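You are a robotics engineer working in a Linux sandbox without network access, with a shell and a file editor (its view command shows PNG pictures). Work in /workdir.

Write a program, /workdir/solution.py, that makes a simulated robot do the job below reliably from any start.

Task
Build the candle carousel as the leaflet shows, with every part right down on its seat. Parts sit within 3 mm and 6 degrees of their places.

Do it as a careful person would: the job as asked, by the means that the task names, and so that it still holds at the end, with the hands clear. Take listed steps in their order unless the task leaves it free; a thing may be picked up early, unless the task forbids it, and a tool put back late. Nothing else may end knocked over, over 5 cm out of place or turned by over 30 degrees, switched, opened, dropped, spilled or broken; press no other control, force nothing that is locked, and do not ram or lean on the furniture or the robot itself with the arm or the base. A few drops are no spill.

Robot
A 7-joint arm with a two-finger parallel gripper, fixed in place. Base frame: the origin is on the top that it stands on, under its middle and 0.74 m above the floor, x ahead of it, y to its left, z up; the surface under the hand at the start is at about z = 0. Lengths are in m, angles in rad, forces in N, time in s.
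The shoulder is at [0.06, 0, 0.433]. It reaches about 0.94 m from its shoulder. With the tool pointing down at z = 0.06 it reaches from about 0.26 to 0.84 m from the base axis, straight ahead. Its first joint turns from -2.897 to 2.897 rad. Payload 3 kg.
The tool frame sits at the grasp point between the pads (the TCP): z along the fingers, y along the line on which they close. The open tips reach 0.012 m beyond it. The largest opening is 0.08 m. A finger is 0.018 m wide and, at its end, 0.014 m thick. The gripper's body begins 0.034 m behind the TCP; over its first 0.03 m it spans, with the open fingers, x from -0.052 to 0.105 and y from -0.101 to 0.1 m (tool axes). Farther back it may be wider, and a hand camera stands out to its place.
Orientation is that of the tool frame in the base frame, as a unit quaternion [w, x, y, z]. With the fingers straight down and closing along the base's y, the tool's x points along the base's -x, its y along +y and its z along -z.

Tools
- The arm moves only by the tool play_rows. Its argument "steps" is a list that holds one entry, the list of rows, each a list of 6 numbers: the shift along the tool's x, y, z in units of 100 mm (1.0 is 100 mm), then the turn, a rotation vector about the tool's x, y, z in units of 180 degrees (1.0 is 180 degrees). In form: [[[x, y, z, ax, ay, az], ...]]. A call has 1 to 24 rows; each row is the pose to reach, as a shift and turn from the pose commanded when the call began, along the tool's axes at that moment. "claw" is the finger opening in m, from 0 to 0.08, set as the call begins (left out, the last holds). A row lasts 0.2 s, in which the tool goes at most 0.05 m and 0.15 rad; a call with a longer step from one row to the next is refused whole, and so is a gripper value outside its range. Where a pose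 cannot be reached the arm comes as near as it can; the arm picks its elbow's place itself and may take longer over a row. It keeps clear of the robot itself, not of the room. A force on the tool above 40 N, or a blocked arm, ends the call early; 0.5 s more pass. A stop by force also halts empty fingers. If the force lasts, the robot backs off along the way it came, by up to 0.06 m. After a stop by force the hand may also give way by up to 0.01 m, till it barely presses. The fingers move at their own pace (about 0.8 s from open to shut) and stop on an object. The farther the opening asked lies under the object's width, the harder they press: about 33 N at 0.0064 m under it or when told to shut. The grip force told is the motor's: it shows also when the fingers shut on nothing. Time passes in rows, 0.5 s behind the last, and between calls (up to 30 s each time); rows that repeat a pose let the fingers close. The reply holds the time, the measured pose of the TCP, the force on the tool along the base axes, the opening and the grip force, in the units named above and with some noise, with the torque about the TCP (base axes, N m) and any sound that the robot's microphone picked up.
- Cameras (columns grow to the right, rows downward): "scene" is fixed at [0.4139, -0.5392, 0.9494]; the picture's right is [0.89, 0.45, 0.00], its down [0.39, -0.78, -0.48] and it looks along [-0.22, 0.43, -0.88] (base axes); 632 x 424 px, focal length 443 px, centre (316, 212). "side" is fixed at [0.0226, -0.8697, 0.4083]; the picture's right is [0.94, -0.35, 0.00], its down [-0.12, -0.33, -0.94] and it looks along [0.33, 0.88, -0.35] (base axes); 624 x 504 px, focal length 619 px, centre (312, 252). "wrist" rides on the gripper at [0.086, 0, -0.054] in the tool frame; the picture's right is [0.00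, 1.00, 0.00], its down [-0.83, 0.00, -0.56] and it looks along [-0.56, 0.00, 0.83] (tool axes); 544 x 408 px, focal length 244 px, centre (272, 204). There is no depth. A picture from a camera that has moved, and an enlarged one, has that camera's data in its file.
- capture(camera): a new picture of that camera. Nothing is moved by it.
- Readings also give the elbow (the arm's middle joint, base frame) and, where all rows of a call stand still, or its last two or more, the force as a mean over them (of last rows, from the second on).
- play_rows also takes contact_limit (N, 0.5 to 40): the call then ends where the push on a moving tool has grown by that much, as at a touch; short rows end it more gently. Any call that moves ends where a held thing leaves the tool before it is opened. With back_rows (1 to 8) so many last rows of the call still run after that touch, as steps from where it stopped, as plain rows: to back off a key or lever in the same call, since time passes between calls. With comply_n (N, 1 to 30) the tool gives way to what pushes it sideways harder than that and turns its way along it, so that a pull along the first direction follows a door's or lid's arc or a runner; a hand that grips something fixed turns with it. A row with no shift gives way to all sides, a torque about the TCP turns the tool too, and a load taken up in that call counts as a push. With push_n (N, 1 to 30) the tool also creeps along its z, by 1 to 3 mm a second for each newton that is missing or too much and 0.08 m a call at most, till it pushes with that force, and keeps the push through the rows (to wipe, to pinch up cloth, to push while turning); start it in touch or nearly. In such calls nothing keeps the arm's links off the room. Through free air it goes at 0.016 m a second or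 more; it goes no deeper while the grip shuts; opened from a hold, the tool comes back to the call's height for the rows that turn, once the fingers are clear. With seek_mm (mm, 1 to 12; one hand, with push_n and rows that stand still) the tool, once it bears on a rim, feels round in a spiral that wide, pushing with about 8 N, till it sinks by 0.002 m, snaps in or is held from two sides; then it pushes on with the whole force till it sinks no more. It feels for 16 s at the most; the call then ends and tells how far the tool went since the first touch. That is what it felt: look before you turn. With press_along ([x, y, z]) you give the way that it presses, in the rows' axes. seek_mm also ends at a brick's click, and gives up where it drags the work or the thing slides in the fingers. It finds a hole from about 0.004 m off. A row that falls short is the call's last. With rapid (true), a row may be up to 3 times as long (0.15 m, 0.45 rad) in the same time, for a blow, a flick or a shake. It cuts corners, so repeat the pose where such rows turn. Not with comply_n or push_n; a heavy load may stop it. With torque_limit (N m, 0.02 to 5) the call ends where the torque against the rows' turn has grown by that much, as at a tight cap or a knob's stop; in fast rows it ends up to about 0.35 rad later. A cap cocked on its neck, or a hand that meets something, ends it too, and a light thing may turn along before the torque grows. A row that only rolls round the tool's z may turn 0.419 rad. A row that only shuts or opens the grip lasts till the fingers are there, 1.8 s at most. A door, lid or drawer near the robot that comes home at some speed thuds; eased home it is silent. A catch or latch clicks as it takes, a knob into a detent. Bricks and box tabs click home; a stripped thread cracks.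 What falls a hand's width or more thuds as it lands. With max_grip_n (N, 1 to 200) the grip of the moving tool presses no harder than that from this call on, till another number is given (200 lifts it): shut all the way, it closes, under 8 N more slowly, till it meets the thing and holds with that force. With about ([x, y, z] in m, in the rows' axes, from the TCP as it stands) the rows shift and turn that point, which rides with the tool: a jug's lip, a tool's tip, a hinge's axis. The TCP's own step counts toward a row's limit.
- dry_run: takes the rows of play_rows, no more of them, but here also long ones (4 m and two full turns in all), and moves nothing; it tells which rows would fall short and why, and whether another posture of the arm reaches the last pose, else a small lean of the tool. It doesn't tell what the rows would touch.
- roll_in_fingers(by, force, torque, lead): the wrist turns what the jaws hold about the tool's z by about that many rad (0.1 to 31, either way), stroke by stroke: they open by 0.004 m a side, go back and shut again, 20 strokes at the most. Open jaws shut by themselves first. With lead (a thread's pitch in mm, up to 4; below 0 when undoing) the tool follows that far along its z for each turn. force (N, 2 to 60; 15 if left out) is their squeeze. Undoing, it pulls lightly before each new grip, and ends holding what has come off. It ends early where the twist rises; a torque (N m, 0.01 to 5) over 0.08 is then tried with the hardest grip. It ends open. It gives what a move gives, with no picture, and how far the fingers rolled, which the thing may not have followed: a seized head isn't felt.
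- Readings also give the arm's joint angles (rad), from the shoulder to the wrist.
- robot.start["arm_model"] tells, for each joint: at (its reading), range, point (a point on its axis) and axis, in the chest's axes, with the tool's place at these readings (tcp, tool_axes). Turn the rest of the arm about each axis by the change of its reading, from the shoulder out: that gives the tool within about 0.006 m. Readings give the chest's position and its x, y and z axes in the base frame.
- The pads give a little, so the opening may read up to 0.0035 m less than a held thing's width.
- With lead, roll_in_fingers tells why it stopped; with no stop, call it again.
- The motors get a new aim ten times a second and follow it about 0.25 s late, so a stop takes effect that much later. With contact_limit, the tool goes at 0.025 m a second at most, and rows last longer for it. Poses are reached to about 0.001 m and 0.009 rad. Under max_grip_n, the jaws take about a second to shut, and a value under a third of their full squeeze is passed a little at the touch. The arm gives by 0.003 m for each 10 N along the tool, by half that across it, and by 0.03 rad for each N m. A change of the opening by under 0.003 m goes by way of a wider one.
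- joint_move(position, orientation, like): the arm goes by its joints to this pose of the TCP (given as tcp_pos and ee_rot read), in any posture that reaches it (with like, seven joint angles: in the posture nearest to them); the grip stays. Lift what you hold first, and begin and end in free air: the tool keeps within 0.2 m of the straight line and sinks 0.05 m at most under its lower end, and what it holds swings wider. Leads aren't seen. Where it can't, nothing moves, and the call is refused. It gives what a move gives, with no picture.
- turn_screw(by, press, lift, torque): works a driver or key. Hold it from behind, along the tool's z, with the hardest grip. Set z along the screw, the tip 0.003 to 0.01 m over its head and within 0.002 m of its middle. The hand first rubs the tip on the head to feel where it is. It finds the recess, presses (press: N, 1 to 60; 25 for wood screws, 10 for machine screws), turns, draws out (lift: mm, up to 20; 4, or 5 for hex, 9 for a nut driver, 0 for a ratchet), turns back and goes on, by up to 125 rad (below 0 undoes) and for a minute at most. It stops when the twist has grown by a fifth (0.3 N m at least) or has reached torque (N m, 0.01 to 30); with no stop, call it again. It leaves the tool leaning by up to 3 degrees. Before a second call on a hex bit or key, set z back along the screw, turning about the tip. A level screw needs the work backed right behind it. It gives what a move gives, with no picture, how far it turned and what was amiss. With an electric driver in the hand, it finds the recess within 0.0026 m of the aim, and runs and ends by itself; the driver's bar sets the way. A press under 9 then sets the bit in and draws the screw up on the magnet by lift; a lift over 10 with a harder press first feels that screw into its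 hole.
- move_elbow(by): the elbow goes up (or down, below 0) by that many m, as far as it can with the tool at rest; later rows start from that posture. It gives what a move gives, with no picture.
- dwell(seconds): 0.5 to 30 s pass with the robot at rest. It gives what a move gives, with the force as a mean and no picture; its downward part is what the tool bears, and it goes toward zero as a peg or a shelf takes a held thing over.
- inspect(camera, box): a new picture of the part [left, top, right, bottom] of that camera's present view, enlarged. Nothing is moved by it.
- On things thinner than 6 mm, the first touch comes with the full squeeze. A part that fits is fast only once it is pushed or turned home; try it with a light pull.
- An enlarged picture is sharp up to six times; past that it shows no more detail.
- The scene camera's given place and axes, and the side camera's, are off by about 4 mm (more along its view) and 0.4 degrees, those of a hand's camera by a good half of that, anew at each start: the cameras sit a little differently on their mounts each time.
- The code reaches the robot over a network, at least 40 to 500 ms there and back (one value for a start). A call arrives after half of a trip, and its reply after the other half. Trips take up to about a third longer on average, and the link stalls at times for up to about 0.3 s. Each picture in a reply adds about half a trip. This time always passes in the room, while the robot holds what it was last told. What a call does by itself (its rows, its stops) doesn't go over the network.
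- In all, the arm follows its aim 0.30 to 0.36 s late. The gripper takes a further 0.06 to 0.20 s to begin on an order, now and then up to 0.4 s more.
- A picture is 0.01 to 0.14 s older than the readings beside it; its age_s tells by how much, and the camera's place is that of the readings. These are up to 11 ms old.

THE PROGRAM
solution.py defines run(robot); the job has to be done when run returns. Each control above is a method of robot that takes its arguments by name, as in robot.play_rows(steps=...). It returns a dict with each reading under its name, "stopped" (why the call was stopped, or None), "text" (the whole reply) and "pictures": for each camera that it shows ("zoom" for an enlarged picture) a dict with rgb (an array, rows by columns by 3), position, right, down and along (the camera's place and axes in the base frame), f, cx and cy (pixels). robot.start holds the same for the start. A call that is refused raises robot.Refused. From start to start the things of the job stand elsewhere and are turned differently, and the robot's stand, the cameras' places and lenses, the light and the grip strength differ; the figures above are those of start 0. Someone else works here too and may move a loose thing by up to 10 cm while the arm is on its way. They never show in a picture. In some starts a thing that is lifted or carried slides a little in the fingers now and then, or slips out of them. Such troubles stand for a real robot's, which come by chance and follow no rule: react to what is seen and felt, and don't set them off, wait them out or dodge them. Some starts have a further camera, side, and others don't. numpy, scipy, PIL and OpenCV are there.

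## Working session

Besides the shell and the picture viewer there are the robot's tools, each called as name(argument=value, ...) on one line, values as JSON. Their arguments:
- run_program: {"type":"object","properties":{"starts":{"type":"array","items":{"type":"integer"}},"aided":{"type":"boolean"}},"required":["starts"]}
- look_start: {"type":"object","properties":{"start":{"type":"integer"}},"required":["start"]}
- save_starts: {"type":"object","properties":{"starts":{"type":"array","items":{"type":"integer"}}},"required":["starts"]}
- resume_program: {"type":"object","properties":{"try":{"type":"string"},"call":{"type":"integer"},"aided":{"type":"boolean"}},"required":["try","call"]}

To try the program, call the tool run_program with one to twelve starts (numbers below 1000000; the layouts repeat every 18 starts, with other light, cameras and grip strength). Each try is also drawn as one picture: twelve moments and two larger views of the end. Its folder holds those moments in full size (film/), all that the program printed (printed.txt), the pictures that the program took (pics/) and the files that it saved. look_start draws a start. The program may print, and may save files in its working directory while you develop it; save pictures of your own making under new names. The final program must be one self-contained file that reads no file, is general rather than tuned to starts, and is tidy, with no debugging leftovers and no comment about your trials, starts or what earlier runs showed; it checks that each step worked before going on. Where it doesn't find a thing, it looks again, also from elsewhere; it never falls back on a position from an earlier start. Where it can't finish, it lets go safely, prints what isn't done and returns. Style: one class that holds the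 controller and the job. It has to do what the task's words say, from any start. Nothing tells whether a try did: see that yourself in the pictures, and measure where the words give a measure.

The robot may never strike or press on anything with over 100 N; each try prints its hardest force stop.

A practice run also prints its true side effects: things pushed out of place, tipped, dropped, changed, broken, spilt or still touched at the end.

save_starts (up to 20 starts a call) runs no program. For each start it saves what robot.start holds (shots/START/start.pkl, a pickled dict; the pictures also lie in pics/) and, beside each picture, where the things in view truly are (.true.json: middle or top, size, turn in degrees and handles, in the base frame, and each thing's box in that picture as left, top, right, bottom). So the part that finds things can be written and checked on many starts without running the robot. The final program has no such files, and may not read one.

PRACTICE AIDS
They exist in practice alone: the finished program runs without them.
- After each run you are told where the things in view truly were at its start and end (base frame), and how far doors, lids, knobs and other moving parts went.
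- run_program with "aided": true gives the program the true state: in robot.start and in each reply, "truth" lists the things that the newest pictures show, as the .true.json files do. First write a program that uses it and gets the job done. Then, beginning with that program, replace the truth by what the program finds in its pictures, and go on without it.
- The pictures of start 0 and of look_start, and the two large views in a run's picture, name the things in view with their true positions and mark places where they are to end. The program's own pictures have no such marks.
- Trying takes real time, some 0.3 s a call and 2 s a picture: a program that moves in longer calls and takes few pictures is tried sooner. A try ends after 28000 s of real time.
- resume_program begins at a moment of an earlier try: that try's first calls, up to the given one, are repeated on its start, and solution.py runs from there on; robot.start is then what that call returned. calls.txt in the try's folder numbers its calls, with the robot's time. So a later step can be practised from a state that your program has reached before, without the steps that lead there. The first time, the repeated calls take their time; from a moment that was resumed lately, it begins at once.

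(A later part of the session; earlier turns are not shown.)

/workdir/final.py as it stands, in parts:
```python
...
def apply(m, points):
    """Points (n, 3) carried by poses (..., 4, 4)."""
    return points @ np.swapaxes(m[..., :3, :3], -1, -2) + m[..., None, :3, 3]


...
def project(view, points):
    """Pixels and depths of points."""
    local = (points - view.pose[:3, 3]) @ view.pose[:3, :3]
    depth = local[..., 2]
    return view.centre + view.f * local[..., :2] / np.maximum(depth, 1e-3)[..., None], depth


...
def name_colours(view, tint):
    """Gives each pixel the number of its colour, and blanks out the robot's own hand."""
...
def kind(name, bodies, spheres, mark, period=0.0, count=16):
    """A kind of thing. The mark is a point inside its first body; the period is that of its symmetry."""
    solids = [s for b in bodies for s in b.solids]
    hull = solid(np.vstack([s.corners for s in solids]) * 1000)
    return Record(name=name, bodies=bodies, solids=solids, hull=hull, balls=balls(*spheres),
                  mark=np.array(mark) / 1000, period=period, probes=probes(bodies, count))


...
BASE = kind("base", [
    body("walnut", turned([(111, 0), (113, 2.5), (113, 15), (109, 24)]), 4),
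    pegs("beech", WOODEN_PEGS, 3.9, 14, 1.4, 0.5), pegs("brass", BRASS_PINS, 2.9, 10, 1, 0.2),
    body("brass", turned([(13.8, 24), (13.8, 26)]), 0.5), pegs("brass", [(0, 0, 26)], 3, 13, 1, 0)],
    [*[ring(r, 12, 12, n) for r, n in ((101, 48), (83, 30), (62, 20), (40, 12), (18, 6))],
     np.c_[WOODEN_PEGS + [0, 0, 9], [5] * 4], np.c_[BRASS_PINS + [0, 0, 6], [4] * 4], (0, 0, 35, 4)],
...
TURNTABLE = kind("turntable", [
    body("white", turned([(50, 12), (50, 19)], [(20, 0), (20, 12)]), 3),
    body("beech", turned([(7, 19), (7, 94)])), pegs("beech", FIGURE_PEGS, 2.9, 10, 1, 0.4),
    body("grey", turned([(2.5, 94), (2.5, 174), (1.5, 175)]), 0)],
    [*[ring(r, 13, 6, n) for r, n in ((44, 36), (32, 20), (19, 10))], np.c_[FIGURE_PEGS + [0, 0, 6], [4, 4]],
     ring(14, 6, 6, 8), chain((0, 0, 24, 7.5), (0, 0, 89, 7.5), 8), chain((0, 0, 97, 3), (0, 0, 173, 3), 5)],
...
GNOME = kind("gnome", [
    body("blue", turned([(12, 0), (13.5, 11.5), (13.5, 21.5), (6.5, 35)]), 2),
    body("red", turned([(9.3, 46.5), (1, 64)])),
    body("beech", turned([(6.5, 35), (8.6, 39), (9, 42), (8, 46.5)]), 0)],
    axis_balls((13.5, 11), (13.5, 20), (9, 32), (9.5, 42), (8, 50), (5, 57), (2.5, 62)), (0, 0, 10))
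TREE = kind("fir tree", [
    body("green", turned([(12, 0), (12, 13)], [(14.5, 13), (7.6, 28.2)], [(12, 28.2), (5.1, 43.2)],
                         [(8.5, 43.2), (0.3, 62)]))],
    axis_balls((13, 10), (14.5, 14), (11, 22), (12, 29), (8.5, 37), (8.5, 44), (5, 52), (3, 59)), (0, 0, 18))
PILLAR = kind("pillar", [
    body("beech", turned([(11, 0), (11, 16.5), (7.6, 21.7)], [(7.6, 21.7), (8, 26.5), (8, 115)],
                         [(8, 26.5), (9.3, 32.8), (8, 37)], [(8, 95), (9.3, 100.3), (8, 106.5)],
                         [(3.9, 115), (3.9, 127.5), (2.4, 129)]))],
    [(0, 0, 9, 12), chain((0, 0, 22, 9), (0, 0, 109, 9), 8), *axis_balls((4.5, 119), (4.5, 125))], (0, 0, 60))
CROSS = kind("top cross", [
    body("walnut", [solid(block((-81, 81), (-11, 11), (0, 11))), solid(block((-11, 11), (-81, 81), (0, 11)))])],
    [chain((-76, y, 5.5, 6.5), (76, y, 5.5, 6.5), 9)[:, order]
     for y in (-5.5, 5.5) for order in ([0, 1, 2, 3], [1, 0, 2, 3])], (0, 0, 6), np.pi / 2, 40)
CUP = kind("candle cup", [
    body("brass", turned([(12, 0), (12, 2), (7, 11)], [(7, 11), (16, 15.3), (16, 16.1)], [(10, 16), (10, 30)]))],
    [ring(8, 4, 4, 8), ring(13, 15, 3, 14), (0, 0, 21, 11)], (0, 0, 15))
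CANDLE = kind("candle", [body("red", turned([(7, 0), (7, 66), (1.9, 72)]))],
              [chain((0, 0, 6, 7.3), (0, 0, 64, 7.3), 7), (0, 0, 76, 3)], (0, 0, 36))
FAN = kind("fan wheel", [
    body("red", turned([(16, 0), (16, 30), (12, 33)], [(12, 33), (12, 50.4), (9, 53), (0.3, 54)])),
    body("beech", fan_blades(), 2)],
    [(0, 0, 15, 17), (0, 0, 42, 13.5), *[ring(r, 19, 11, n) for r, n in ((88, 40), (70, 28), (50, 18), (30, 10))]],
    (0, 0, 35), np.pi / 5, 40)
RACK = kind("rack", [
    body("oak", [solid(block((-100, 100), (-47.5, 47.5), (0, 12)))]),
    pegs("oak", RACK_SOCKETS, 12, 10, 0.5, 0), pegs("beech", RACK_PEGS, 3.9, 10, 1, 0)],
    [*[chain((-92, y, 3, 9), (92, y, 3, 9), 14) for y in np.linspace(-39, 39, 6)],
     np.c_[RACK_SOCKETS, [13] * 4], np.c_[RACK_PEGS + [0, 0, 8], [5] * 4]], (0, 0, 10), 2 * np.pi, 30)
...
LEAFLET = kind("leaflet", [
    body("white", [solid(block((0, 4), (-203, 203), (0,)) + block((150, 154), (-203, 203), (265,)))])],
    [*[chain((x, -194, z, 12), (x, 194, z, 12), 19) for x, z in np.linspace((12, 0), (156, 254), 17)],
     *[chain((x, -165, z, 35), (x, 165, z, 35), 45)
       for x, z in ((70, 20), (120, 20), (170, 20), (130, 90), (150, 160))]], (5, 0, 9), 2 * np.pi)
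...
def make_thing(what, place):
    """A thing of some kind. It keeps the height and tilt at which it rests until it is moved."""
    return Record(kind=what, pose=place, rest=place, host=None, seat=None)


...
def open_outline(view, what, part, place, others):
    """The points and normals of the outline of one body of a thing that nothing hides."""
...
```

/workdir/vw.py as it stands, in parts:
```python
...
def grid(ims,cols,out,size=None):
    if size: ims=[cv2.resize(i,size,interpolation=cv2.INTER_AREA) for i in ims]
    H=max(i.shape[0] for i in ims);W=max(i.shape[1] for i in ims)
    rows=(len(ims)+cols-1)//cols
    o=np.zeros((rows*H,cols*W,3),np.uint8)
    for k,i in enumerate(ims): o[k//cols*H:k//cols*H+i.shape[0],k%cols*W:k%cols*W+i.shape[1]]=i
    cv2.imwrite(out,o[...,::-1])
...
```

```bash
cd /workdir && cat $(ls -d runs/* | tail -1)/log.txt | cut -c1-200 | head -120
```

```text
   31 see base  0.87/3397 d(-0.2 0.9 -0.5) z-0.5 doubt(0.0 0.0 0.1) err(1.2 -0.8 -1.0) dyaw -0.2
camera (0.6 0.0 -0.4) (1.3 0.3 -4.2)
   31 see base  0.88/1862 d(0.1 -0.1 -0.0) z0.5 doubt(0.1 0.1 0.1) err(1.1 -0.6 -0.0) dyaw 0.0
   31 see rack  0.78/1339 d(-3.2 0.6 1.7) z1.7 doubt(0.1 0.1 0.3) 
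   31 see fan wheel  0.98/4947 d(0.3 2.6 -1.3) z-1.3 doubt(0.1 0.1 0.2) 
   31 see turntable  0.82/1103 d(0.1 -1.7 -1.1) z-1.1 doubt(0.1 0.1 0.3) err(1.4 -0.5 -1.6) dyaw -69.8
   31 see top cross  0.96/1203 d(1.8 -0.6 0.6) z0.6 doubt(0.1 0.2 0.3) 
   31 see gnome  0.92/321 d(-4.1 0.1 0.1) z0.1 doubt(0.2 0.2 0.4) err(0.0 0.0 0.1)
   31 see fir tree  0.99/335 d(-1.4 -1.1 1.7) z1.7 doubt(0.1 0.3 0.4) err(0.6 -0.2 1.7)
   31 see candle cup  0.83/263 d(3.6 0.8 0.3) z0.3 doubt(0.2 0.3 0.4) err(1.6 -2.2 0.3)
   31 see candle cup  0.85/340 d(2.3 -1.2 -0.2) z-0.2 doubt(0.2 0.2 0.4) err(1.3 -0.2 -0.2)
   31 see candle cup  0.82/159 d(-0.1 2.5 0.9) z0.9 doubt(0.3 0.2 0.6) err(1.9 -0.5 0.9)
   31 see candle cup  0.86/289 d(1.9 4.2 0.7) z0.7 doubt(0.2 0.2 0.5) err(1.9 -0.8 0.7)
## site [0.356 0.089 0.   ] 0.8288462972554116 1.233562875154177 3
31 t=50 REACH base at (276.0 69.5 0.5) cost 0.1 lean 40 yaw -135 out(0.0 0.0 60.0) q[ 0.3  0.4 -0.   2.7 -0.4  0.8 -0. ]
   35 see base  0.97/846 d(0.1 0.1 0.1) z0.6 doubt(0.1 0.0 0.1) err(1.1 -0.4 0.1) dyaw 0.0
   37 see base  0.96/468 d(-0.5 -0.1 -0.0) z0.6 doubt(0.1 0.1 0.2) err(0.6 -0.6 0.1) dyaw 0.0
   42 see base FAIL 0.14/392 d(-0.6 -0.3 0.1) z0.5 doubt(0.2 0.2 0.5) err(10.3 0.4 -0.0) dyaw -10.5
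   42 see base FAIL 0.07/402 d(-0.1 -5.1 0.3) z0.3 doubt(0.2 0.2 0.5) err(7.4 8.9 -0.5) dyaw 21.3
   42 see base FAIL 0.06/402 d(-1.1 -1.9 0.3) z0.3 doubt(0.3 0.3 0.8) err(-12.6 -8.2 -0.5) dyaw -37.7
   42 see base FAIL 0.03/406 d(-0.1 0.8 0.3) z0.3 doubt(0.8 0.6 0.7) err(-12.6 -42.5 -0.5) dyaw -24.3
42 t=75 REACH turntable at (196.4 -159.7 -1.1) cost 0.0 lean 48 yaw 128 out(0.0 0.0 58.0) q[-0.8  0.  -0.1  2.7  0.   1.2  0. ]
   46 see turntable  0.99/220 d(0.6 0.3 0.0) z-1.0 doubt(0.0 0.0 0.3) err(1.8 -0.4 -1.5) dyaw -69.6
   48 see turntable  0.98/98 d(-0.5 -0.4 0.1) z-1.0 doubt(0.1 0.1 0.7) err(1.4 -0.7 -1.5) dyaw -62.3
   50 see turntable  1.00/80 d(-0.3 -0.3 0.1) z-0.9 doubt(0.3 0.3 0.4) err(1.1 -1.1 -1.4) dyaw -63.2
51 PLACE turntable gap 4.0 holdy -0.4 cost 0.0 lean 48 yaw -140 out(0.0 0.0 63.0) q[ 0.5  0.1 -0.1  2.5 -0.2  1.4 -0.1]
   54 hold 1.00/108 d(0.5 -0.2 -2.3) rot(-0.9 -2.9 -0.1) doubt(1.2 1.0 1.5) err(1.7 0.2 -0.4) dyaw -61.6
   54 see base FAIL 0.22/366 d(1.9 0.6 0.1) z0.6 doubt(0.3 0.2 0.5) err(10.3 0.4 -0.0) dyaw -10.5
   54 see base FAIL 0.14/348 d(5.7 5.4 -0.4) z-0.4 doubt(0.3 0.3 0.6) err(-34.0 -55.3 -0.5) dyaw 42.5
   54 see base FAIL 0.16/399 d(-1.4 -0.7 -0.4) z-0.4 doubt(0.2 0.1 0.7) err(-56.8 -12.5 -0.5) dyaw 2.3
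   54 see base FAIL 0.05/390 d(3.9 -0.4 0.4) z0.4 doubt(0.4 0.4 0.8) err(-81.1 -2.5 -0.5) dyaw 7.1
## host not seen
   57 hold 1.00/106 d(-0.1 0.0 -0.1) rot(0.5 0.3 0.9) doubt(1.2 1.0 1.5) err(1.1 0.1 -0.4) dyaw -61.1
   57 see base FAIL 0.36/318 d(-2.7 -0.1 -1.0) z-0.6 doubt(0.2 0.2 0.6) err(10.3 0.4 -0.0) dyaw -10.5
   57 see base FAIL 0.04/403 d(-1.2 6.3 -0.1) z-0.1 doubt(0.3 0.4 0.8) err(-26.8 -53.9 -0.5) dyaw -39.2
   57 see base FAIL 0.18/408 d(-0.0 -1.4 1.6) z1.6 doubt(0.1 0.1 0.3) err(-62.6 -15.3 -0.5) dyaw -0.6
   57 see base FAIL 0.08/380 d(0.3 -3.0 0.4) z0.4 doubt(0.2 0.3 0.7) err(-44.0 -72.5 -0.5) dyaw -29.9
## host not seen
   !! 58 play_rows stopped in row 5: the force on the tool changed by as much as was asked; the commanded pose now lies on the row's line, as far along as the tool got []
##    short 10.8 [0.2, 0.4, 0.0]
   61 hold 1.00/107 d(0.1 0.0 -0.0) rot(0.4 -0.5 1.3) doubt(1.2 1.0 1.5) err(1.0 0.0 -0.4) dyaw -60.6
   61 see base FAIL 0.36/322 d(-2.4 0.0 -0.9) z-0.4 doubt(0.2 0.2 0.5) err(10.3 0.4 -0.0) dyaw -10.5
   61 see base FAIL 0.14/413 d(3.4 3.4 -0.0) z-0.0 doubt(0.2 0.2 0.6) err(-16.8 -65.3 -0.5) dyaw -28.4
   61 see base FAIL 0.19/414 d(-5.2 0.7 4.8) z4.8 doubt(0.1 0.1 0.4) err(-58.3 -16.8 -0.5) dyaw 1.6
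   61 see base FAIL 0.06/431 d(0.6 2.2 0.0) z0.0 doubt(0.2 0.4 0.8) err(7.4 -69.6 -0.5) dyaw -12.2
## host not seen
   !! 62 play_rows stopped in row 5: the force on the tool changed by as much as was asked; the commanded pose now lies on the row's line, as far along as the tool got []
##    short 11.0 [0.1, -0.2, 0.6]
   65 hold 1.00/108 d(-0.0 0.1 -0.0) rot(0.7 0.1 -2.7) doubt(1.2 1.0 1.5) err(0.8 -0.2 -0.5) dyaw -60.8
   65 see base FAIL 0.36/327 d(-2.4 -0.2 -1.0) z-0.5 doubt(0.2 0.2 0.6) err(10.3 0.4 -0.0) dyaw -10.5
   65 see base FAIL 0.05/414 d(-2.8 3.7 -0.2) z-0.2 doubt(0.4 0.4 0.8) err(-26.8 -55.3 -0.5) dyaw -37.7
   65 see base FAIL 0.19/406 d(-4.6 0.9 4.3) z4.3 doubt(0.1 0.1 0.4) err(-58.3 -16.8 -0.5) dyaw 1.6
   65 see base FAIL 0.05/447 d(-1.0 2.5 0.1) z0.1 doubt(0.2 0.4 0.8) err(8.9 -71.0 -0.5) dyaw -11.5
## host not seen
   !! 66 play_rows stopped in row 5: the force on the tool changed by as much as was asked; the commanded pose now lies on the row's line, as far along as the tool got []
##    short 10.9 [0.4, 0.2, 0.8]
   69 hold 1.00/106 d(0.0 0.0 0.0) rot(0.6 -0.5 0.0) doubt(1.3 1.0 1.5) err(1.2 -0.2 -0.6) dyaw -61.2
   69 see base FAIL 0.37/319 d(-2.6 -0.3 -1.2) z-0.7 doubt(0.2 0.2 0.6) err(10.3 0.4 -0.0) dyaw -10.5
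   69 see base FAIL 0.07/389 d(0.3 6.2 -0.1) z-0.1 doubt(0.3 0.3 0.6) err(-26.8 -53.9 -0.5) dyaw -38.4
   69 see base FAIL 0.16/398 d(-1.4 -0.4 2.5) z2.5 doubt(0.1 0.1 0.6) err(-61.1 -15.3 -0.5) dyaw 0.1
   69 see base FAIL 0.07/290 d(0.3 -2.0 0.3) z0.3 doubt(0.3 0.4 0.8) err(-92.6 -28.2 -0.5) dyaw 18.5
## host not seen
   !! 70 play_rows stopped in row 5: the force on the tool changed by as much as was asked; the commanded pose now lies on the row's line, as far along as the tool got []
##    short 10.9 [0.1, 0.4, 1.9]
   after err(-35.5 -13.2 -0.0) tilt 24 dyaw -61.5 []
73 t=112 REACH gnome at (47.9 363.1 0.1) cost 1.9 lean 55 yaw -30 out(0.0 0.0 58.0) q[ 1.8  0.7  0.1  2.2 -0.7  1.2 -0.1]
   77 see gnome  1.00/393 d(0.2 -0.3 -0.4) z-0.3 doubt(0.0 0.0 0.3) err(0.2 -0.2 -0.3)
   79 see gnome  0.91/165 d(0.4 0.1 0.0) z-0.3 doubt(0.1 0.1 0.4) err(0.5 -0.1 -0.3)
   81 see gnome  1.00/178 d(0.1 -0.1 0.3) z-0.0 doubt(0.0 0.0 0.2) err(0.7 -0.2 -0.0)
82 PLACE gnome gap 25.7 holdy -0.8 cost 1.5 lean 55 yaw -43 out(-15.3 14.1 54.9) q[ 0.4  0.4  0.5  2.8 -1.6  1.2  0. ]
   87 hold 0.66/218 d(-0.5 0.5 4.5) rot(8.1 2.8 19.9) doubt(0.3 0.4 0.3) err(0.0 -0.6 4.8)
   87 see turntable FAIL 0.14/182 d(-0.5 0.9 -0.0) z26.5 doubt(0.7 0.6 0.9) err(-35.5 -13.2 -0.0) tilt 24 dyaw -61.5
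## host not seen
   !! 88 play_rows stopped in row 5: the force on the tool changed by as much as was asked; the commanded pose now lies on the row's line, as far along as the tool got []
   90 hold 0.93/256 d(0.7 -0.4 -4.3) rot(-1.8 -9.1 4.4) doubt(0.2 0.1 0.1) err(0.6 -0.5 0.4)
   90 see turntable FAIL 0.18/82 d(1.8 0.1 -0.1) z26.4 doubt(0.3 0.4 0.7) err(-18.5 -36.2 -1.0) tilt 26 dyaw -60.5
## host not seen
   !! 91 play_rows stopped in row 6: the force on the tool changed by as much as was asked; the commanded pose now lies on the row's line, as far along as the tool got []
##    short 5.8 [-0.5, 0.9, -0.6]
   94 hold 0.88/236 d(0.2 -1.1 -0.1) rot(-55.5 -31.8 -1.0) doubt(0.2 0.2 0.2) err(0.9 -0.8 0.4) tilt 4
   94 see turntable FAIL 0.23/98 d(4.0 5.9 0.3) z26.8 doubt(0.3 0.3 0.7) err(-11.5 -42.2 -0.0) tilt 26 dyaw -66.5
## host not seen
   !! 95 play_rows stopped in row 7: the force on the tool changed by as much as was asked; the commanded pose now lies on the row's line, as far along as the tool got []
##    short 5.5 [-0.2, 0.8, 1.2]
   98 hold 0.98/222 d(0.5 0.3 0.6) rot(6.4 -12.3 -5.1) doubt(0.2 0.1 0.2) err(0.6 -0.9 0.2)
   98 see turntable FAIL 0.13/79 d(1.8 1.6 -0.0) z26.5 doubt(0.4 0.4 0.9) err(-12.5 -42.2 -1.0) tilt 24 dyaw -70.5
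## host not seen
   !! 99 play_rows stopped in row 8: the force on the tool changed by as much as was asked; the commanded pose now lies on the row's line, as far along as the tool got []
##    short 5.3 [-0.7, 0.4, 0.8]
   102 hold 0.99/219 d(0.0 -0.1 -0.1) rot(-0.7 -2.3 -5.1) doubt(0.2 0.1 0.2) err(0.8 -0.2 0.7) tilt 1
   102 see turntable FAIL 0.05/73 d(1.8 -1.3 0.0) z26.5 doubt(1.0 0.7 0.9) err(-13.5 -44.2 -0.0) tilt 23 dyaw -75.5
## host not seen
   !! 103 play_rows stopped in row 9: the force on the tool changed by as much as was asked; the commanded pose now lies on the row's line, as far along as the tool got []
##    short -3.4 [-0.5, -0.3, 0.9]
   after err(1.1 -7.1 3.4) tilt 10 [[0.039, 0.108]]
106 t=151 REACH fir tree at (217.6 505.9 1.7) cost 0.8 lean -35 yaw 135 out(0.0 0.0 58.0) q[ 0.9  0.9  0.6  1.9 -1.   1.2 -3.4]
   112 see fir tree  0.99/452 d(-0.1 -0.8 -1.5) z0.3 doubt(0.2 0.2 0.2) err(0.4 -1.0 0.3)
   114 see fir tree  0.95/261 d(0.6 -0.7 0.6) z0.9 doubt(0.3 0.3 0.1) err(1.0 -1.6 0.9)
   116 see fir tree  0.95/188 d(-0.7 0.4 0.1) z1.0 doubt(0.2 0.2 0.1) err(0.3 -1.2 1.0)
117 PLACE fir tree gap 22.2 holdy -0.7 cost 0.2 lean -35 yaw -42 out(10.0 -9.1 57.9) q[ 0.1  0.3 -0.   2.6  0.6  0.8 -2.9]
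   122 hold 0.99/367 d(-0.2 0.5 -0.1) rot(12.8 2.4 -1.2) doubt(0.2 0.1 0.2) err(0.5 0.3 1.2)
   122 see turntable FAIL 0.10/167 d(-0.1 0.9 0.0) z26.5 doubt(0.8 0.8 0.7) err(-7.5 -31.2 1.0) tilt 10 dyaw -77.5
## host not seen
   125 hold 1.00/364 d(-0.3 0.1 -0.0) rot(3.0 4.7 -1.2) doubt(0.2 0.1 0.2) err(0.7 0.4 0.4) tilt 1
   125 see turntable FAIL 0.19/171 d(-3.9 3.4 -0.2) z26.2 doubt(0.7 0.6 0.3) err(-7.5 -31.2 1.0) tilt 10 dyaw -77.5
## host not seen
##    short -2.9 [0.1, -0.5, 1.9]
   after err(-55.2 68.4 54.5) tilt 133 []
129 t=184 REACH pillar at (371.4 280.5 14.0) cost 0.0 lean 40 yaw 145 out(0.0 0.0 60.0) q[0.5 0.4 0.  2.4 0.8 0.9 0.4]
   134 see rack  0.79/217 d(0.0 -0.1 -1.0) z0.7 doubt(0.2 0.2 0.5) 
   135 see pillar  0.99/253 d(0.0 -0.3 -0.1) z12.7 doubt(0.1 0.1 0.5) err(1.3 -1.0 0.2)
   137 see pillar  1.00/213 d(-0.1 0.3 0.2) z12.9 doubt(0.2 0.2 0.5) err(1.2 -0.8 0.4)
   139 see pillar  0.74/89 d(-0.1 -0.8 -0.4) z12.4 doubt(0.3 0.2 0.7) err(0.9 -0.8 -0.1) tilt 1
140 PLACE pillar gap 15.8 holdy -0.6 cost 0.0 lean 40 yaw -162 out(0.0 0.0 64.0) q[ 0.3  0.4  0.   2.3 -0.   1.2 -0. ]
   144 hold 0.93/152 d(-0.6 0.5 1.0) rot(6.9 0.5 -0.6) doubt(1.0 0.1 0.5) err(1.0 -1.0 1.7)
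   144 see base FAIL 0.10/269 d(-0.5 0.2 -0.5) z-0.0 doubt(0.4 0.4 0.6) err(10.3 0.4 -0.0) dyaw -10.5
   144 see base FAIL 0.10/282 d(-3.3 0.4 -0.1) z-0.1 doubt(0.4 0.7 0.9) err(-44.0 -58.2 -0.5) dyaw -39.0
   144 see base FAIL 0.14/281 d(-1.3 4.1 0.2) z0.2 doubt(0.2 0.2 0.6) err(-21.1 -25.3 -0.5) dyaw -32.9
   144 see base FAIL 0.08/264 d(4.1 0.2 0.0) z0.0 doubt(0.6 0.6 0.8) err(-65.4 -19.6 -0.5) dyaw 7.1
## host not seen
```

```bash
cd /workdir && ls -l --time-style=full-iso runs/012_start2[4-9]/film.png | awk '{print $7}'; cat >> dev.py <<'E'
KINDS = {k.name: k for k in (BASE, RACK, TURNTABLE, FAN, CROSS, GNOME, TREE, CUP, LEAFLET, PILLAR, CANDLE)}
def R(x):
    x=str(x); return x if '/' in x else sorted(glob.glob(f'runs/*_start{x}'))[-1]
def L(run,n):
    v=Record(**pickle.load(open(f'{R(run)}/v{n:04d}.pkl','rb'))); v.rgb=v.rgb.astype(np.float32)
    if v.tint is None: v.tint=pickle.load(open(sorted(glob.glob(f'{R(run)}/v*.pkl'))[-1],'rb'))['tint']
    name_colours(v,v.tint); v.things=[make_thing(KINDS[k],T) for k,T in v.things]; return v
def Ns(run): return [int(f[-8:-4]) for f in sorted(glob.glob(f'{R(run)}/v*.pkl'))]
def draw(v,gain=1.3,out=True):
    im=np.clip(v.rgb*gain,0,255).astype(np.uint8)
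    for t in v.things if out else ():
        for b in t.kind.bodies:
            for a in project(v,apply(t.pose,open_outline(v,t.kind,b,t.pose,[o for o in v.things if o is not t])[0]))[0]: im[int(round(a[1])),int(round(a[0]))]=(255,255,255)
    cv2.putText(im,str(v.n),(5,20),0,0.7,(255,255,0),2); return im
E
cat > show.py <<'E'
from dev import *
import sys
ims=[];run=None
for a in sys.argv[1:]:
    if a[0]=='s': run=a[1:]; continue
    if '-' in a: lo,hi=map(int,a.split('-')); ns=[n for n in Ns(run) if lo<=n<=hi]
    else: ns=[int(a)]
    ims+=[draw(L(run,n)) for n in ns]
grid(ims,min(len(ims),3 if len(ims)<=6 else 4),'v/a.png',None if len(ims)<=6 else (440,330))
E
python show.py s0 34 37 42 46 56 87 89 139 144; sed -n 36,42p runs/013_start0/calls.txt | cut -c1-150
```

```text
00:00:00.000000000
00:00:00.000000000
00:00:00.000000000
00:00:00.000000000
00:00:00.000000000
00:00:00.000000000
36 65.0 s play_rows
37 65.1 s capture
38 66.3 s play_rows
39 71.8 s play_rows
40 72.9 s play_rows
41 75.3 s play_rows
42 75.3 s capture
```

View /workdir/v/a.png

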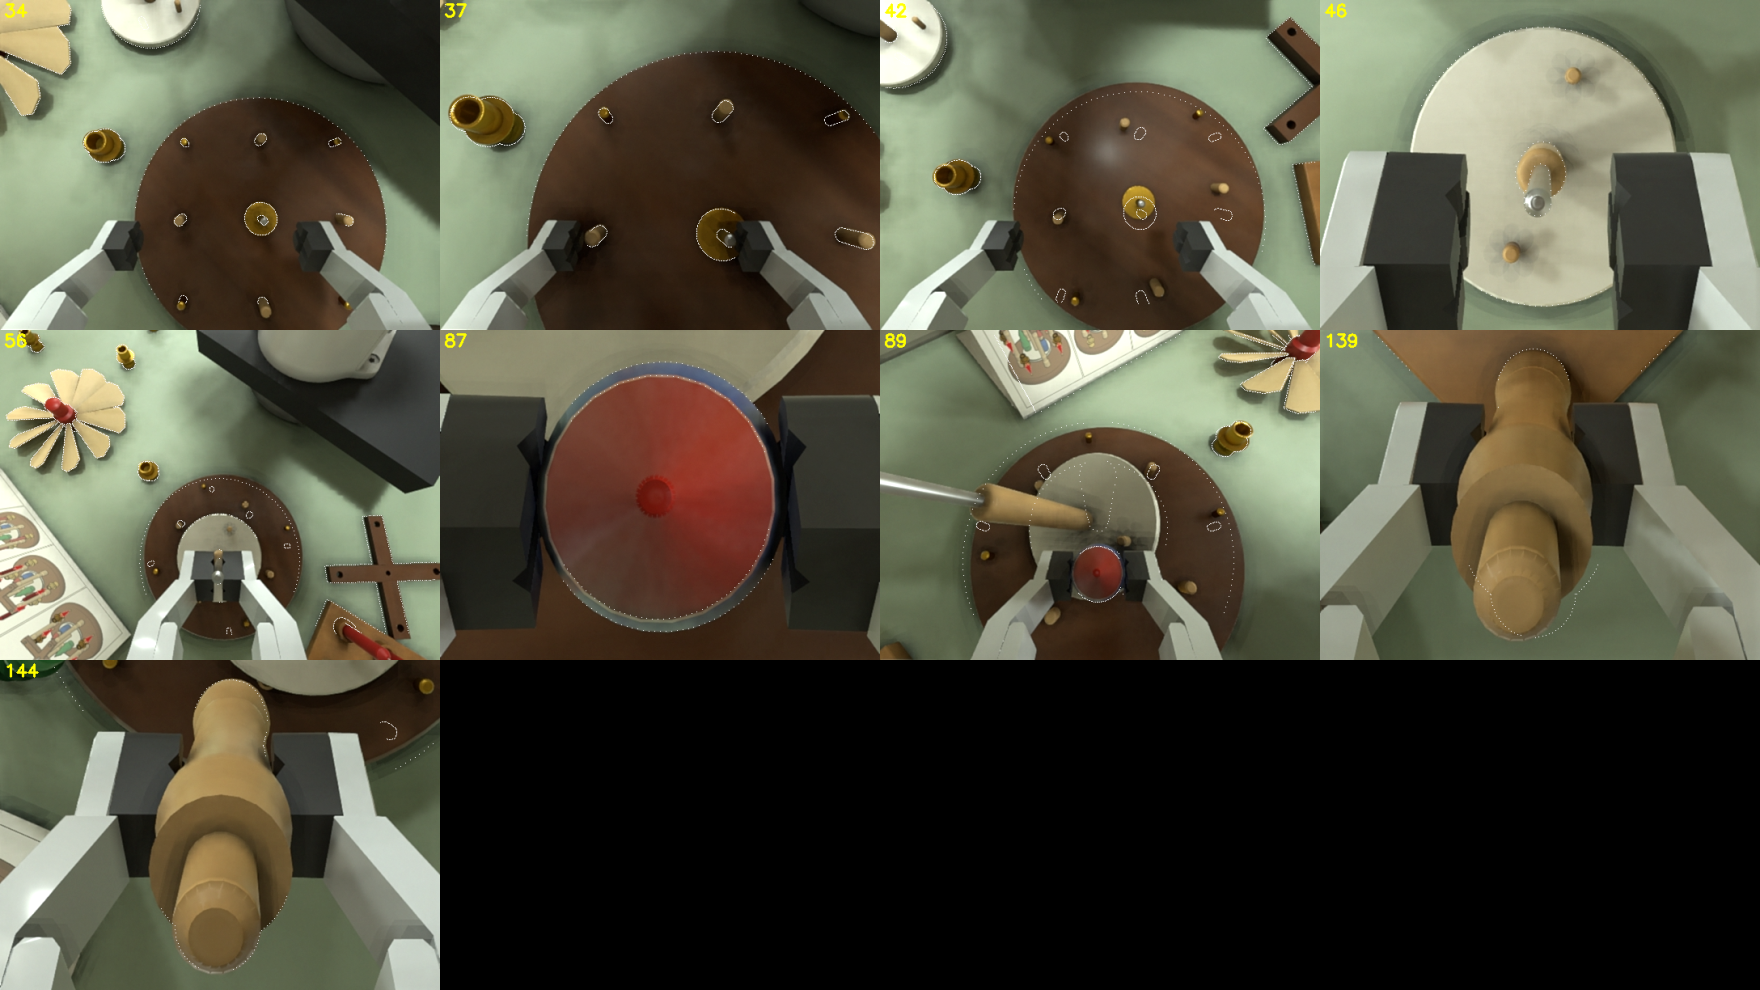

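```bash
cd /workdir && wc -l src/*.py devhook.py dev.py show.py && cat src/a_kin.py src/b_solid.py src/c_body.py
```

```text
  149 src/a_kin.py
   31 src/b_solid.py
   88 src/c_body.py
  150 src/d_cam.py
  126 src/e_kinds.py
   70 src/f_find.py
  185 src/g_plan.py
   60 src/h_grips.py
  126 src/i_fit.py
  458 src/j_robot.py
   60 devhook.py
   38 dev.py
    9 show.py
 1550 total
from types import SimpleNamespace as Record

import cv2
import numpy as np
from scipy.sparse.csgraph import dijkstra
from scipy.spatial import ConvexHull
from scipy.spatial.transform import Rotation

UP = np.array([0.0, 0.0, 1.0])

# ---------------------------------------------------------------- the arm

SHOULDER = np.array([0.06, 0.0, 0.433])
UPPER_ARM = np.array([0.0825, 0.0, 0.316])
FOREARM = np.array([-0.0825, 0.0, 0.384])
WRIST_TO_TCP = np.array([-0.088, 0.0, 0.207])
JOINT_LOW = np.array([-2.862, -1.727, -2.862, 0.105, -2.862, -0.575, -3.647])
JOINT_HIGH = np.array([2.862, 1.727, 2.862, 3.036, 2.862, 3.124, 2.076])


def about(axis, angle):
    """Rotation matrices about the x (0), y (1) or z (2) axis, for any array of angles."""
    angle = np.asarray(angle, float)
    i, j = (axis + 1) % 3, (axis + 2) % 3
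    m = np.zeros(angle.shape + (3, 3))
    m[..., axis, axis] = 1
    m[..., i, i] = m[..., j, j] = np.cos(angle)
    m[..., j, i] = np.sin(angle)
    m[..., i, j] = -np.sin(angle)
    return m


def turn(vector):
    return Rotation.from_rotvec(vector).as_matrix()


def turn_vector(matrix):
    return Rotation.from_matrix(matrix).as_rotvec()


def norm(v):
    return np.linalg.norm(v, axis=-1)


def unit(v):
    return v / np.maximum(norm(v), 1e-12)[..., None]


def wrap(angle, period=2 * np.pi):
    return (angle + period / 2) % period - period / 2


def pose(position=(0, 0, 0), rotation=np.eye(3)):
    """4 x 4 pose matrices; both arguments broadcast."""
    position, rotation = np.asarray(position, float), np.asarray(rotation, float)
    m = np.zeros(np.broadcast_shapes(position.shape[:-1], rotation.shape[:-2]) + (4, 4))
    m[..., :3, :3], m[..., :3, 3], m[..., 3, 3] = rotation, position, 1
    return m


def apply(m, points):
    """Points (n, 3) carried by poses (..., 4, 4)."""
    return points @ np.swapaxes(m[..., :3, :3], -1, -2) + m[..., None, :3, 3]


def shifted(m, by):
    return pose(by) @ m


def tool_axes(yaw, lean):
    """Fingers down, the camera's side towards yaw, the wrist leaning away from that side."""
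    return about(2, yaw) @ about(0, np.pi) @ about(1, lean)


def link_poses(q):
    """Poses of the upper arm, the elbow, the forearm, the wrist and the tool."""
    r3 = about(2, q[..., 0]) @ about(1, q[..., 1]) @ about(2, q[..., 2])
    elbow = SHOULDER + r3 @ UPPER_ARM
    r4 = r3 @ about(1, q[..., 3])
    wrist = elbow + r4 @ FOREARM
    r5 = r4 @ about(2, q[..., 4])
    r6 = r5 @ about(1, q[..., 5])
    tool = pose(wrist + r6 @ WRIST_TO_TCP, r6 @ about(2, q[..., 6]))
    return pose(SHOULDER, r3), pose(elbow, r4), pose(wrist, r5), pose(wrist, r6), tool


def postures(tools, step=0.1, margin=0.06):
    """All postures for tool poses (n, 4, 4), sampled over the last joint: (which pose, joints)."""
    q7 = np.arange(JOINT_LOW[6] + margin, JOINT_HIGH[6] - margin, step)
    index, q7 = np.repeat(np.arange(len(tools)), len(q7)), np.tile(q7, len(tools))
    r6 = tools[index, :3, :3] @ about(2, -q7)
    reach = tools[index, :3, 3] - r6 @ WRIST_TO_TCP - SHOULDER
    a, b = norm(UPPER_ARM), norm(FOREARM)
    cosine = (norm(reach) ** 2 - a * a - b * b) / (2 * a * b)
    q4 = np.arccos(np.clip(cosine, -1, 1)) + np.arccos(UPPER_ARM @ FOREARM / (a * b))
    in4 = about(1, -q4) @ UPPER_ARM + FOREARM
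    in6 = np.einsum("nij,ni->nj", r6, reach)
    ratio = in4[:, 2] / np.hypot(in6[:, 0], in6[:, 2])
    keep = np.flatnonzero((cosine < 0.97) & (q4 < JOINT_HIGH[3] - margin) & (abs(ratio) < 1))
    sign, keep = np.repeat([1, -1], len(keep)), np.tile(keep, 2)
    index, q7, r6, q4, in4, in6, ratio = (v[keep] for v in (index, q7, r6, q4, in4, in6, ratio))
    q6 = wrap(sign * np.arccos(ratio) - np.arctan2(in6[:, 0], in6[:, 2]))
    in5 = np.einsum("nij,nj->ni", about(1, q6), in6)
    q5 = wrap(np.arctan2(0, in4[:, 0]) - np.arctan2(in5[:, 1], in5[:, 0]))
    r3 = r6 @ about(1, -q6) @ about(2, -q5) @ about(1, -q4)
    q1, q2 = np.arctan2(r3[:, 1, 2], r3[:, 0, 2]), np.arccos(np.clip(r3[:, 2, 2], -1, 1))
    q3 = np.arctan2(r3[:, 2, 1], -r3[:, 2, 0])
    q = np.vstack([np.c_[q1, q2, q3, q4, q5, q6, q7],
                   np.c_[wrap(q1 + np.pi), -q2, wrap(q3 + np.pi), q4, q5, q6, q7]])
    inside = ((q > JOINT_LOW + margin - 1e-9) & (q < JOINT_HIGH - margin)).all(1)
    return np.tile(index, 2)[inside], q[inside]


def swivel(q):
    """How far the elbow is swung out of the upright plane through shoulder and wrist."""
    links = link_poses(q)
    line = unit(links[2][..., :3, 3] - SHOULDER)
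    side = unit(np.cross(UP, line))
    elbow = links[1][..., :3, 3] - SHOULDER
    return np.arctan2((elbow * side).sum(-1), (elbow * np.cross(line, side)).sum(-1))


def jacobian(q):
    """How the tool shifts (rows 0-2) and turns (rows 3-5) with each joint, for postures (n, 7)."""
    upper, elbow, forearm, wrist, tool = link_poses(q)
    axes = np.stack([np.broadcast_to(UP, (len(q), 3)), about(2, q[:, 0])[:, :, 1], upper[:, :3, 2],
                     upper[:, :3, 1], elbow[:, :3, 2], forearm[:, :3, 1], wrist[:, :3, 2]], 1)
    points = np.stack([link[:, :3, 3] for link in (upper, upper, upper, elbow, wrist, wrist, tool)], 1)
    return np.concatenate([np.cross(axes, points[:, 6:] - points), axes], -1).swapaxes(1, 2)


def follow(q, tool):
    """The postures nearest to q (n, 7) that bring the tool to a pose close by."""
    for _ in range(3):
        now = link_poses(q)[4]
        error = np.c_[tool[..., :3, 3] - now[:, :3, 3],
                      turn_vector(tool[..., :3, :3] @ now[:, :3, :3].swapaxes(1, 2))]
        q = q + (np.linalg.pinv(jacobian(q)) @ error[..., None])[..., 0]
    return q


def joint_room(q):
    return np.minimum(q - JOINT_LOW, JOINT_HIGH - q)


def awkwardness(q):
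    """A cost for a swung-out elbow, a twisted upper arm and joints near their limits."""
    tight = np.maximum(1 - joint_room(q) / 0.3, 0)
    return 0.5 * swivel(q) ** 2 + 0.08 * q[..., 2] ** 2 + 0.02 * q[..., 4] ** 2 + 2 * (tight ** 2).sum(-1)


# ---------------------------------------------------------------- shapes (drawn in mm)

def solid(corners):
    """A convex solid with its corners, its face planes and a sphere around it."""
    corners = np.asarray(corners, float) / 1000
    hull = ConvexHull(corners)
    corners = corners[hull.vertices]
    middle = (corners.min(0) + corners.max(0)) / 2
    return Record(corners=corners, planes=np.unique(hull.equations.round(7), axis=0),
                  middle=middle, radius=norm(corners - middle).max())


def polar(radius, angle, height=0.0):
    return np.stack(np.broadcast_arrays(radius * np.cos(angle), radius * np.sin(angle), height), -1)


def turned(*profiles, at=(0, 0, 0)):
    """Solids of revolution, one for each convex profile of (radius, height) pairs."""
    angles = np.arange(64) * np.pi / 32
    return [solid(np.vstack([polar(r, angles, z) for r, z in profile]) + at) for profile in profiles]


def block(xs, ys, zs):
    return [(x, y, z) for x in xs for y in ys for z in zs]


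def outside_by(points, solids):
    """Roughly how far points lie outside the solids (below zero: inside)."""
    return np.min([(points @ s.planes[:, :3].T + s.planes[:, 3]).max(1) for s in solids], axis=0)


# ---------------------------------------------------------------- the robot's bulk

def balls(*rows):
    """Spheres (x, y, z, radius), given in mm."""
    return np.vstack(rows).astype(float) / 1000


def chain(a, b, step):
    """Spheres in a row from sphere a to sphere b."""
    return np.linspace(a, b, 2 + int(norm(np.subtract(a, b)[:3]) / step))


def ring(radius, height, size, count):
    return np.c_[polar(radius, np.arange(count) * 2 * np.pi / count, height), np.full(count, size)]


def carried(place, spheres):
    centres = apply(place, spheres[:, :3])
    return np.concatenate([centres, np.broadcast_to(spheres[:, 3:], centres.shape[:-1] + (1,))], -1)


LINK_BALLS = (
    balls((0, 0, 120, 62), (0, 0, 180, 62), (0, 0, 250, 62), (82, 55, 316, 58)),
    balls((0, -55, 0, 58), (-82, 0, 70, 60)),
    balls((0, 0, -240, 58), (0, 30, -195, 55), (0, 75, -140, 36), (0, 88, -90, 34),
          (0, 90, -45, 36), (0, 82, 0, 54), (0, 35, 0, 54)),
    balls((0, -8, 0, 52), (-88, 0, -38, 52), (-88, 0, 10, 50), (-88, 0, 58, 50)))
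SHOULDER_BALLS = balls(chain((0, -78, 0, 62), (0, 78, 0, 62), 45))
COLUMN_BALLS = balls(chain((60, 0, 200, 66), (60, 0, 400, 66), 40), (55, 0, 130, 82),
                     (-15, 0, 130, 90))
PEDESTAL_BALLS = balls(
    *[chain((x, -112, 85, 20), (x, 208, 85, 20), 16) for x in (133, 100)],
    *[chain((-190, y, 85, 20), (133, y, 85, 20), 16) for y in (-112, 208)],
    *[chain((-100, y, 85, 20), (70, y, 85, 20), 35) for y in (120, 165)],
    ring(100, 30, 30, 24), chain((-160, 170, 120, 45), (-160, 170, 1000, 45), 50))
HAND_BOXES = np.array([
    [(-21, -102, -66), (21, 102, -34)], [(-27, -102, -80), (27, 102, -55)],
    [(-33, -105, -125), (33, 105, -78)], [(-45, -45, -160), (45, 45, -103)],
    [(-38, -95, -152), (38, 0, -103)], [(-53, -23, -90), (0, 23, -44)],
    [(72, -16, -90), (110, 16, -48)], [(50, -7, -95), (75, 7, -66)],
    [(0, -7, -105), (50, 7, -77)]]) / 1000
FINGER_BOXES = np.array([[(-9, 0, -7), (9, 15, 9.5)], [(-6.5, 0, 0), (6.5, 15, 12)],
                         [(-11, 8, -20), (11, 23, -6)], [(-11, 14, -34), (11, 27, -18)]]) / 1000
# The fingers may come this much nearer to things than the rest of the hand.
BOX_ALLOWANCE = np.repeat([0, 0.005], [len(HAND_BOXES), 2 * len(FINGER_BOXES)])
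FAR = 0.04


def hand_boxes(gap):
    """Low and high corners of boxes around the hand and its fingers, in the tool frame."""
    finger = FINGER_BOXES + [0, gap / 2, 0]
    return np.vstack([HAND_BOXES, finger, np.sort(finger * [1, -1, 1], axis=1)])


def hand_room(tools, spheres, gap):
    """Distance (up to FAR) from the hand at poses (n, 4, 4) to spheres (m, 4) or (n, m, 4)."""
    local = (spheres[..., :3] - tools[:, None, :3, 3]) @ tools[:, :3, :3]
    radius = np.broadcast_to(spheres[..., 3], local.shape[:2])
    boxes = hand_boxes(gap)
    outside = np.maximum(boxes[:, 0].min(0) - local, local - boxes[:, 1].max(0)).max(-1)
    which, near = np.nonzero(outside - radius < FAR)
    local, radius = local[which, near].T.astype(np.float32, order="C"), radius[which, near]
    distance, room = np.full(len(radius), np.inf), np.full(len(tools), FAR)
    for (low, high), allowance in zip(boxes[..., None].astype(np.float32), BOX_ALLOWANCE):
        beyond = np.maximum(np.maximum(low - local, local - high), 0)
        distance = np.minimum(distance, np.sqrt((beyond * beyond).sum(0)) + allowance)
    np.minimum.at(room, which, distance - radius)
    return room


def ball_room(some, others):
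    """Least distance between the spheres (n, k, 4) and the spheres (m, 4) or (n, m, 4)."""
    a, b = some[..., :3], others[..., :3]
    square = (a * a).sum(-1)[..., None] + (b * b).sum(-1)[..., None, :] - 2 * a @ np.swapaxes(b, -1, -2)
    gaps = np.sqrt(np.maximum(square, 0)) - some[..., 3:] - others[..., None, :, 3]
    return gaps.min((-1, -2), initial=1.0)


def own_room(q, links, gap):
    """How far the forearm and the hand stay from the robot's own column and upper arm."""
    trunk = np.concatenate([carried(pose(SHOULDER, about(2, q[:, 0])), SHOULDER_BALLS),
                            np.broadcast_to(COLUMN_BALLS, (len(q),) + COLUMN_BALLS.shape)], 1)
    wrist = np.concatenate([carried(links[2], LINK_BALLS[2][2:]), carried(links[3], LINK_BALLS[3])], 1)
    upper = np.concatenate([trunk, carried(links[0], LINK_BALLS[0])], 1)
    folded = hand_room(links[4], carried(links[2], LINK_BALLS[2][:4]), gap)
    return np.minimum.reduce([ball_room(wrist, trunk), hand_room(links[4], upper, gap), folded + 0.01])
```

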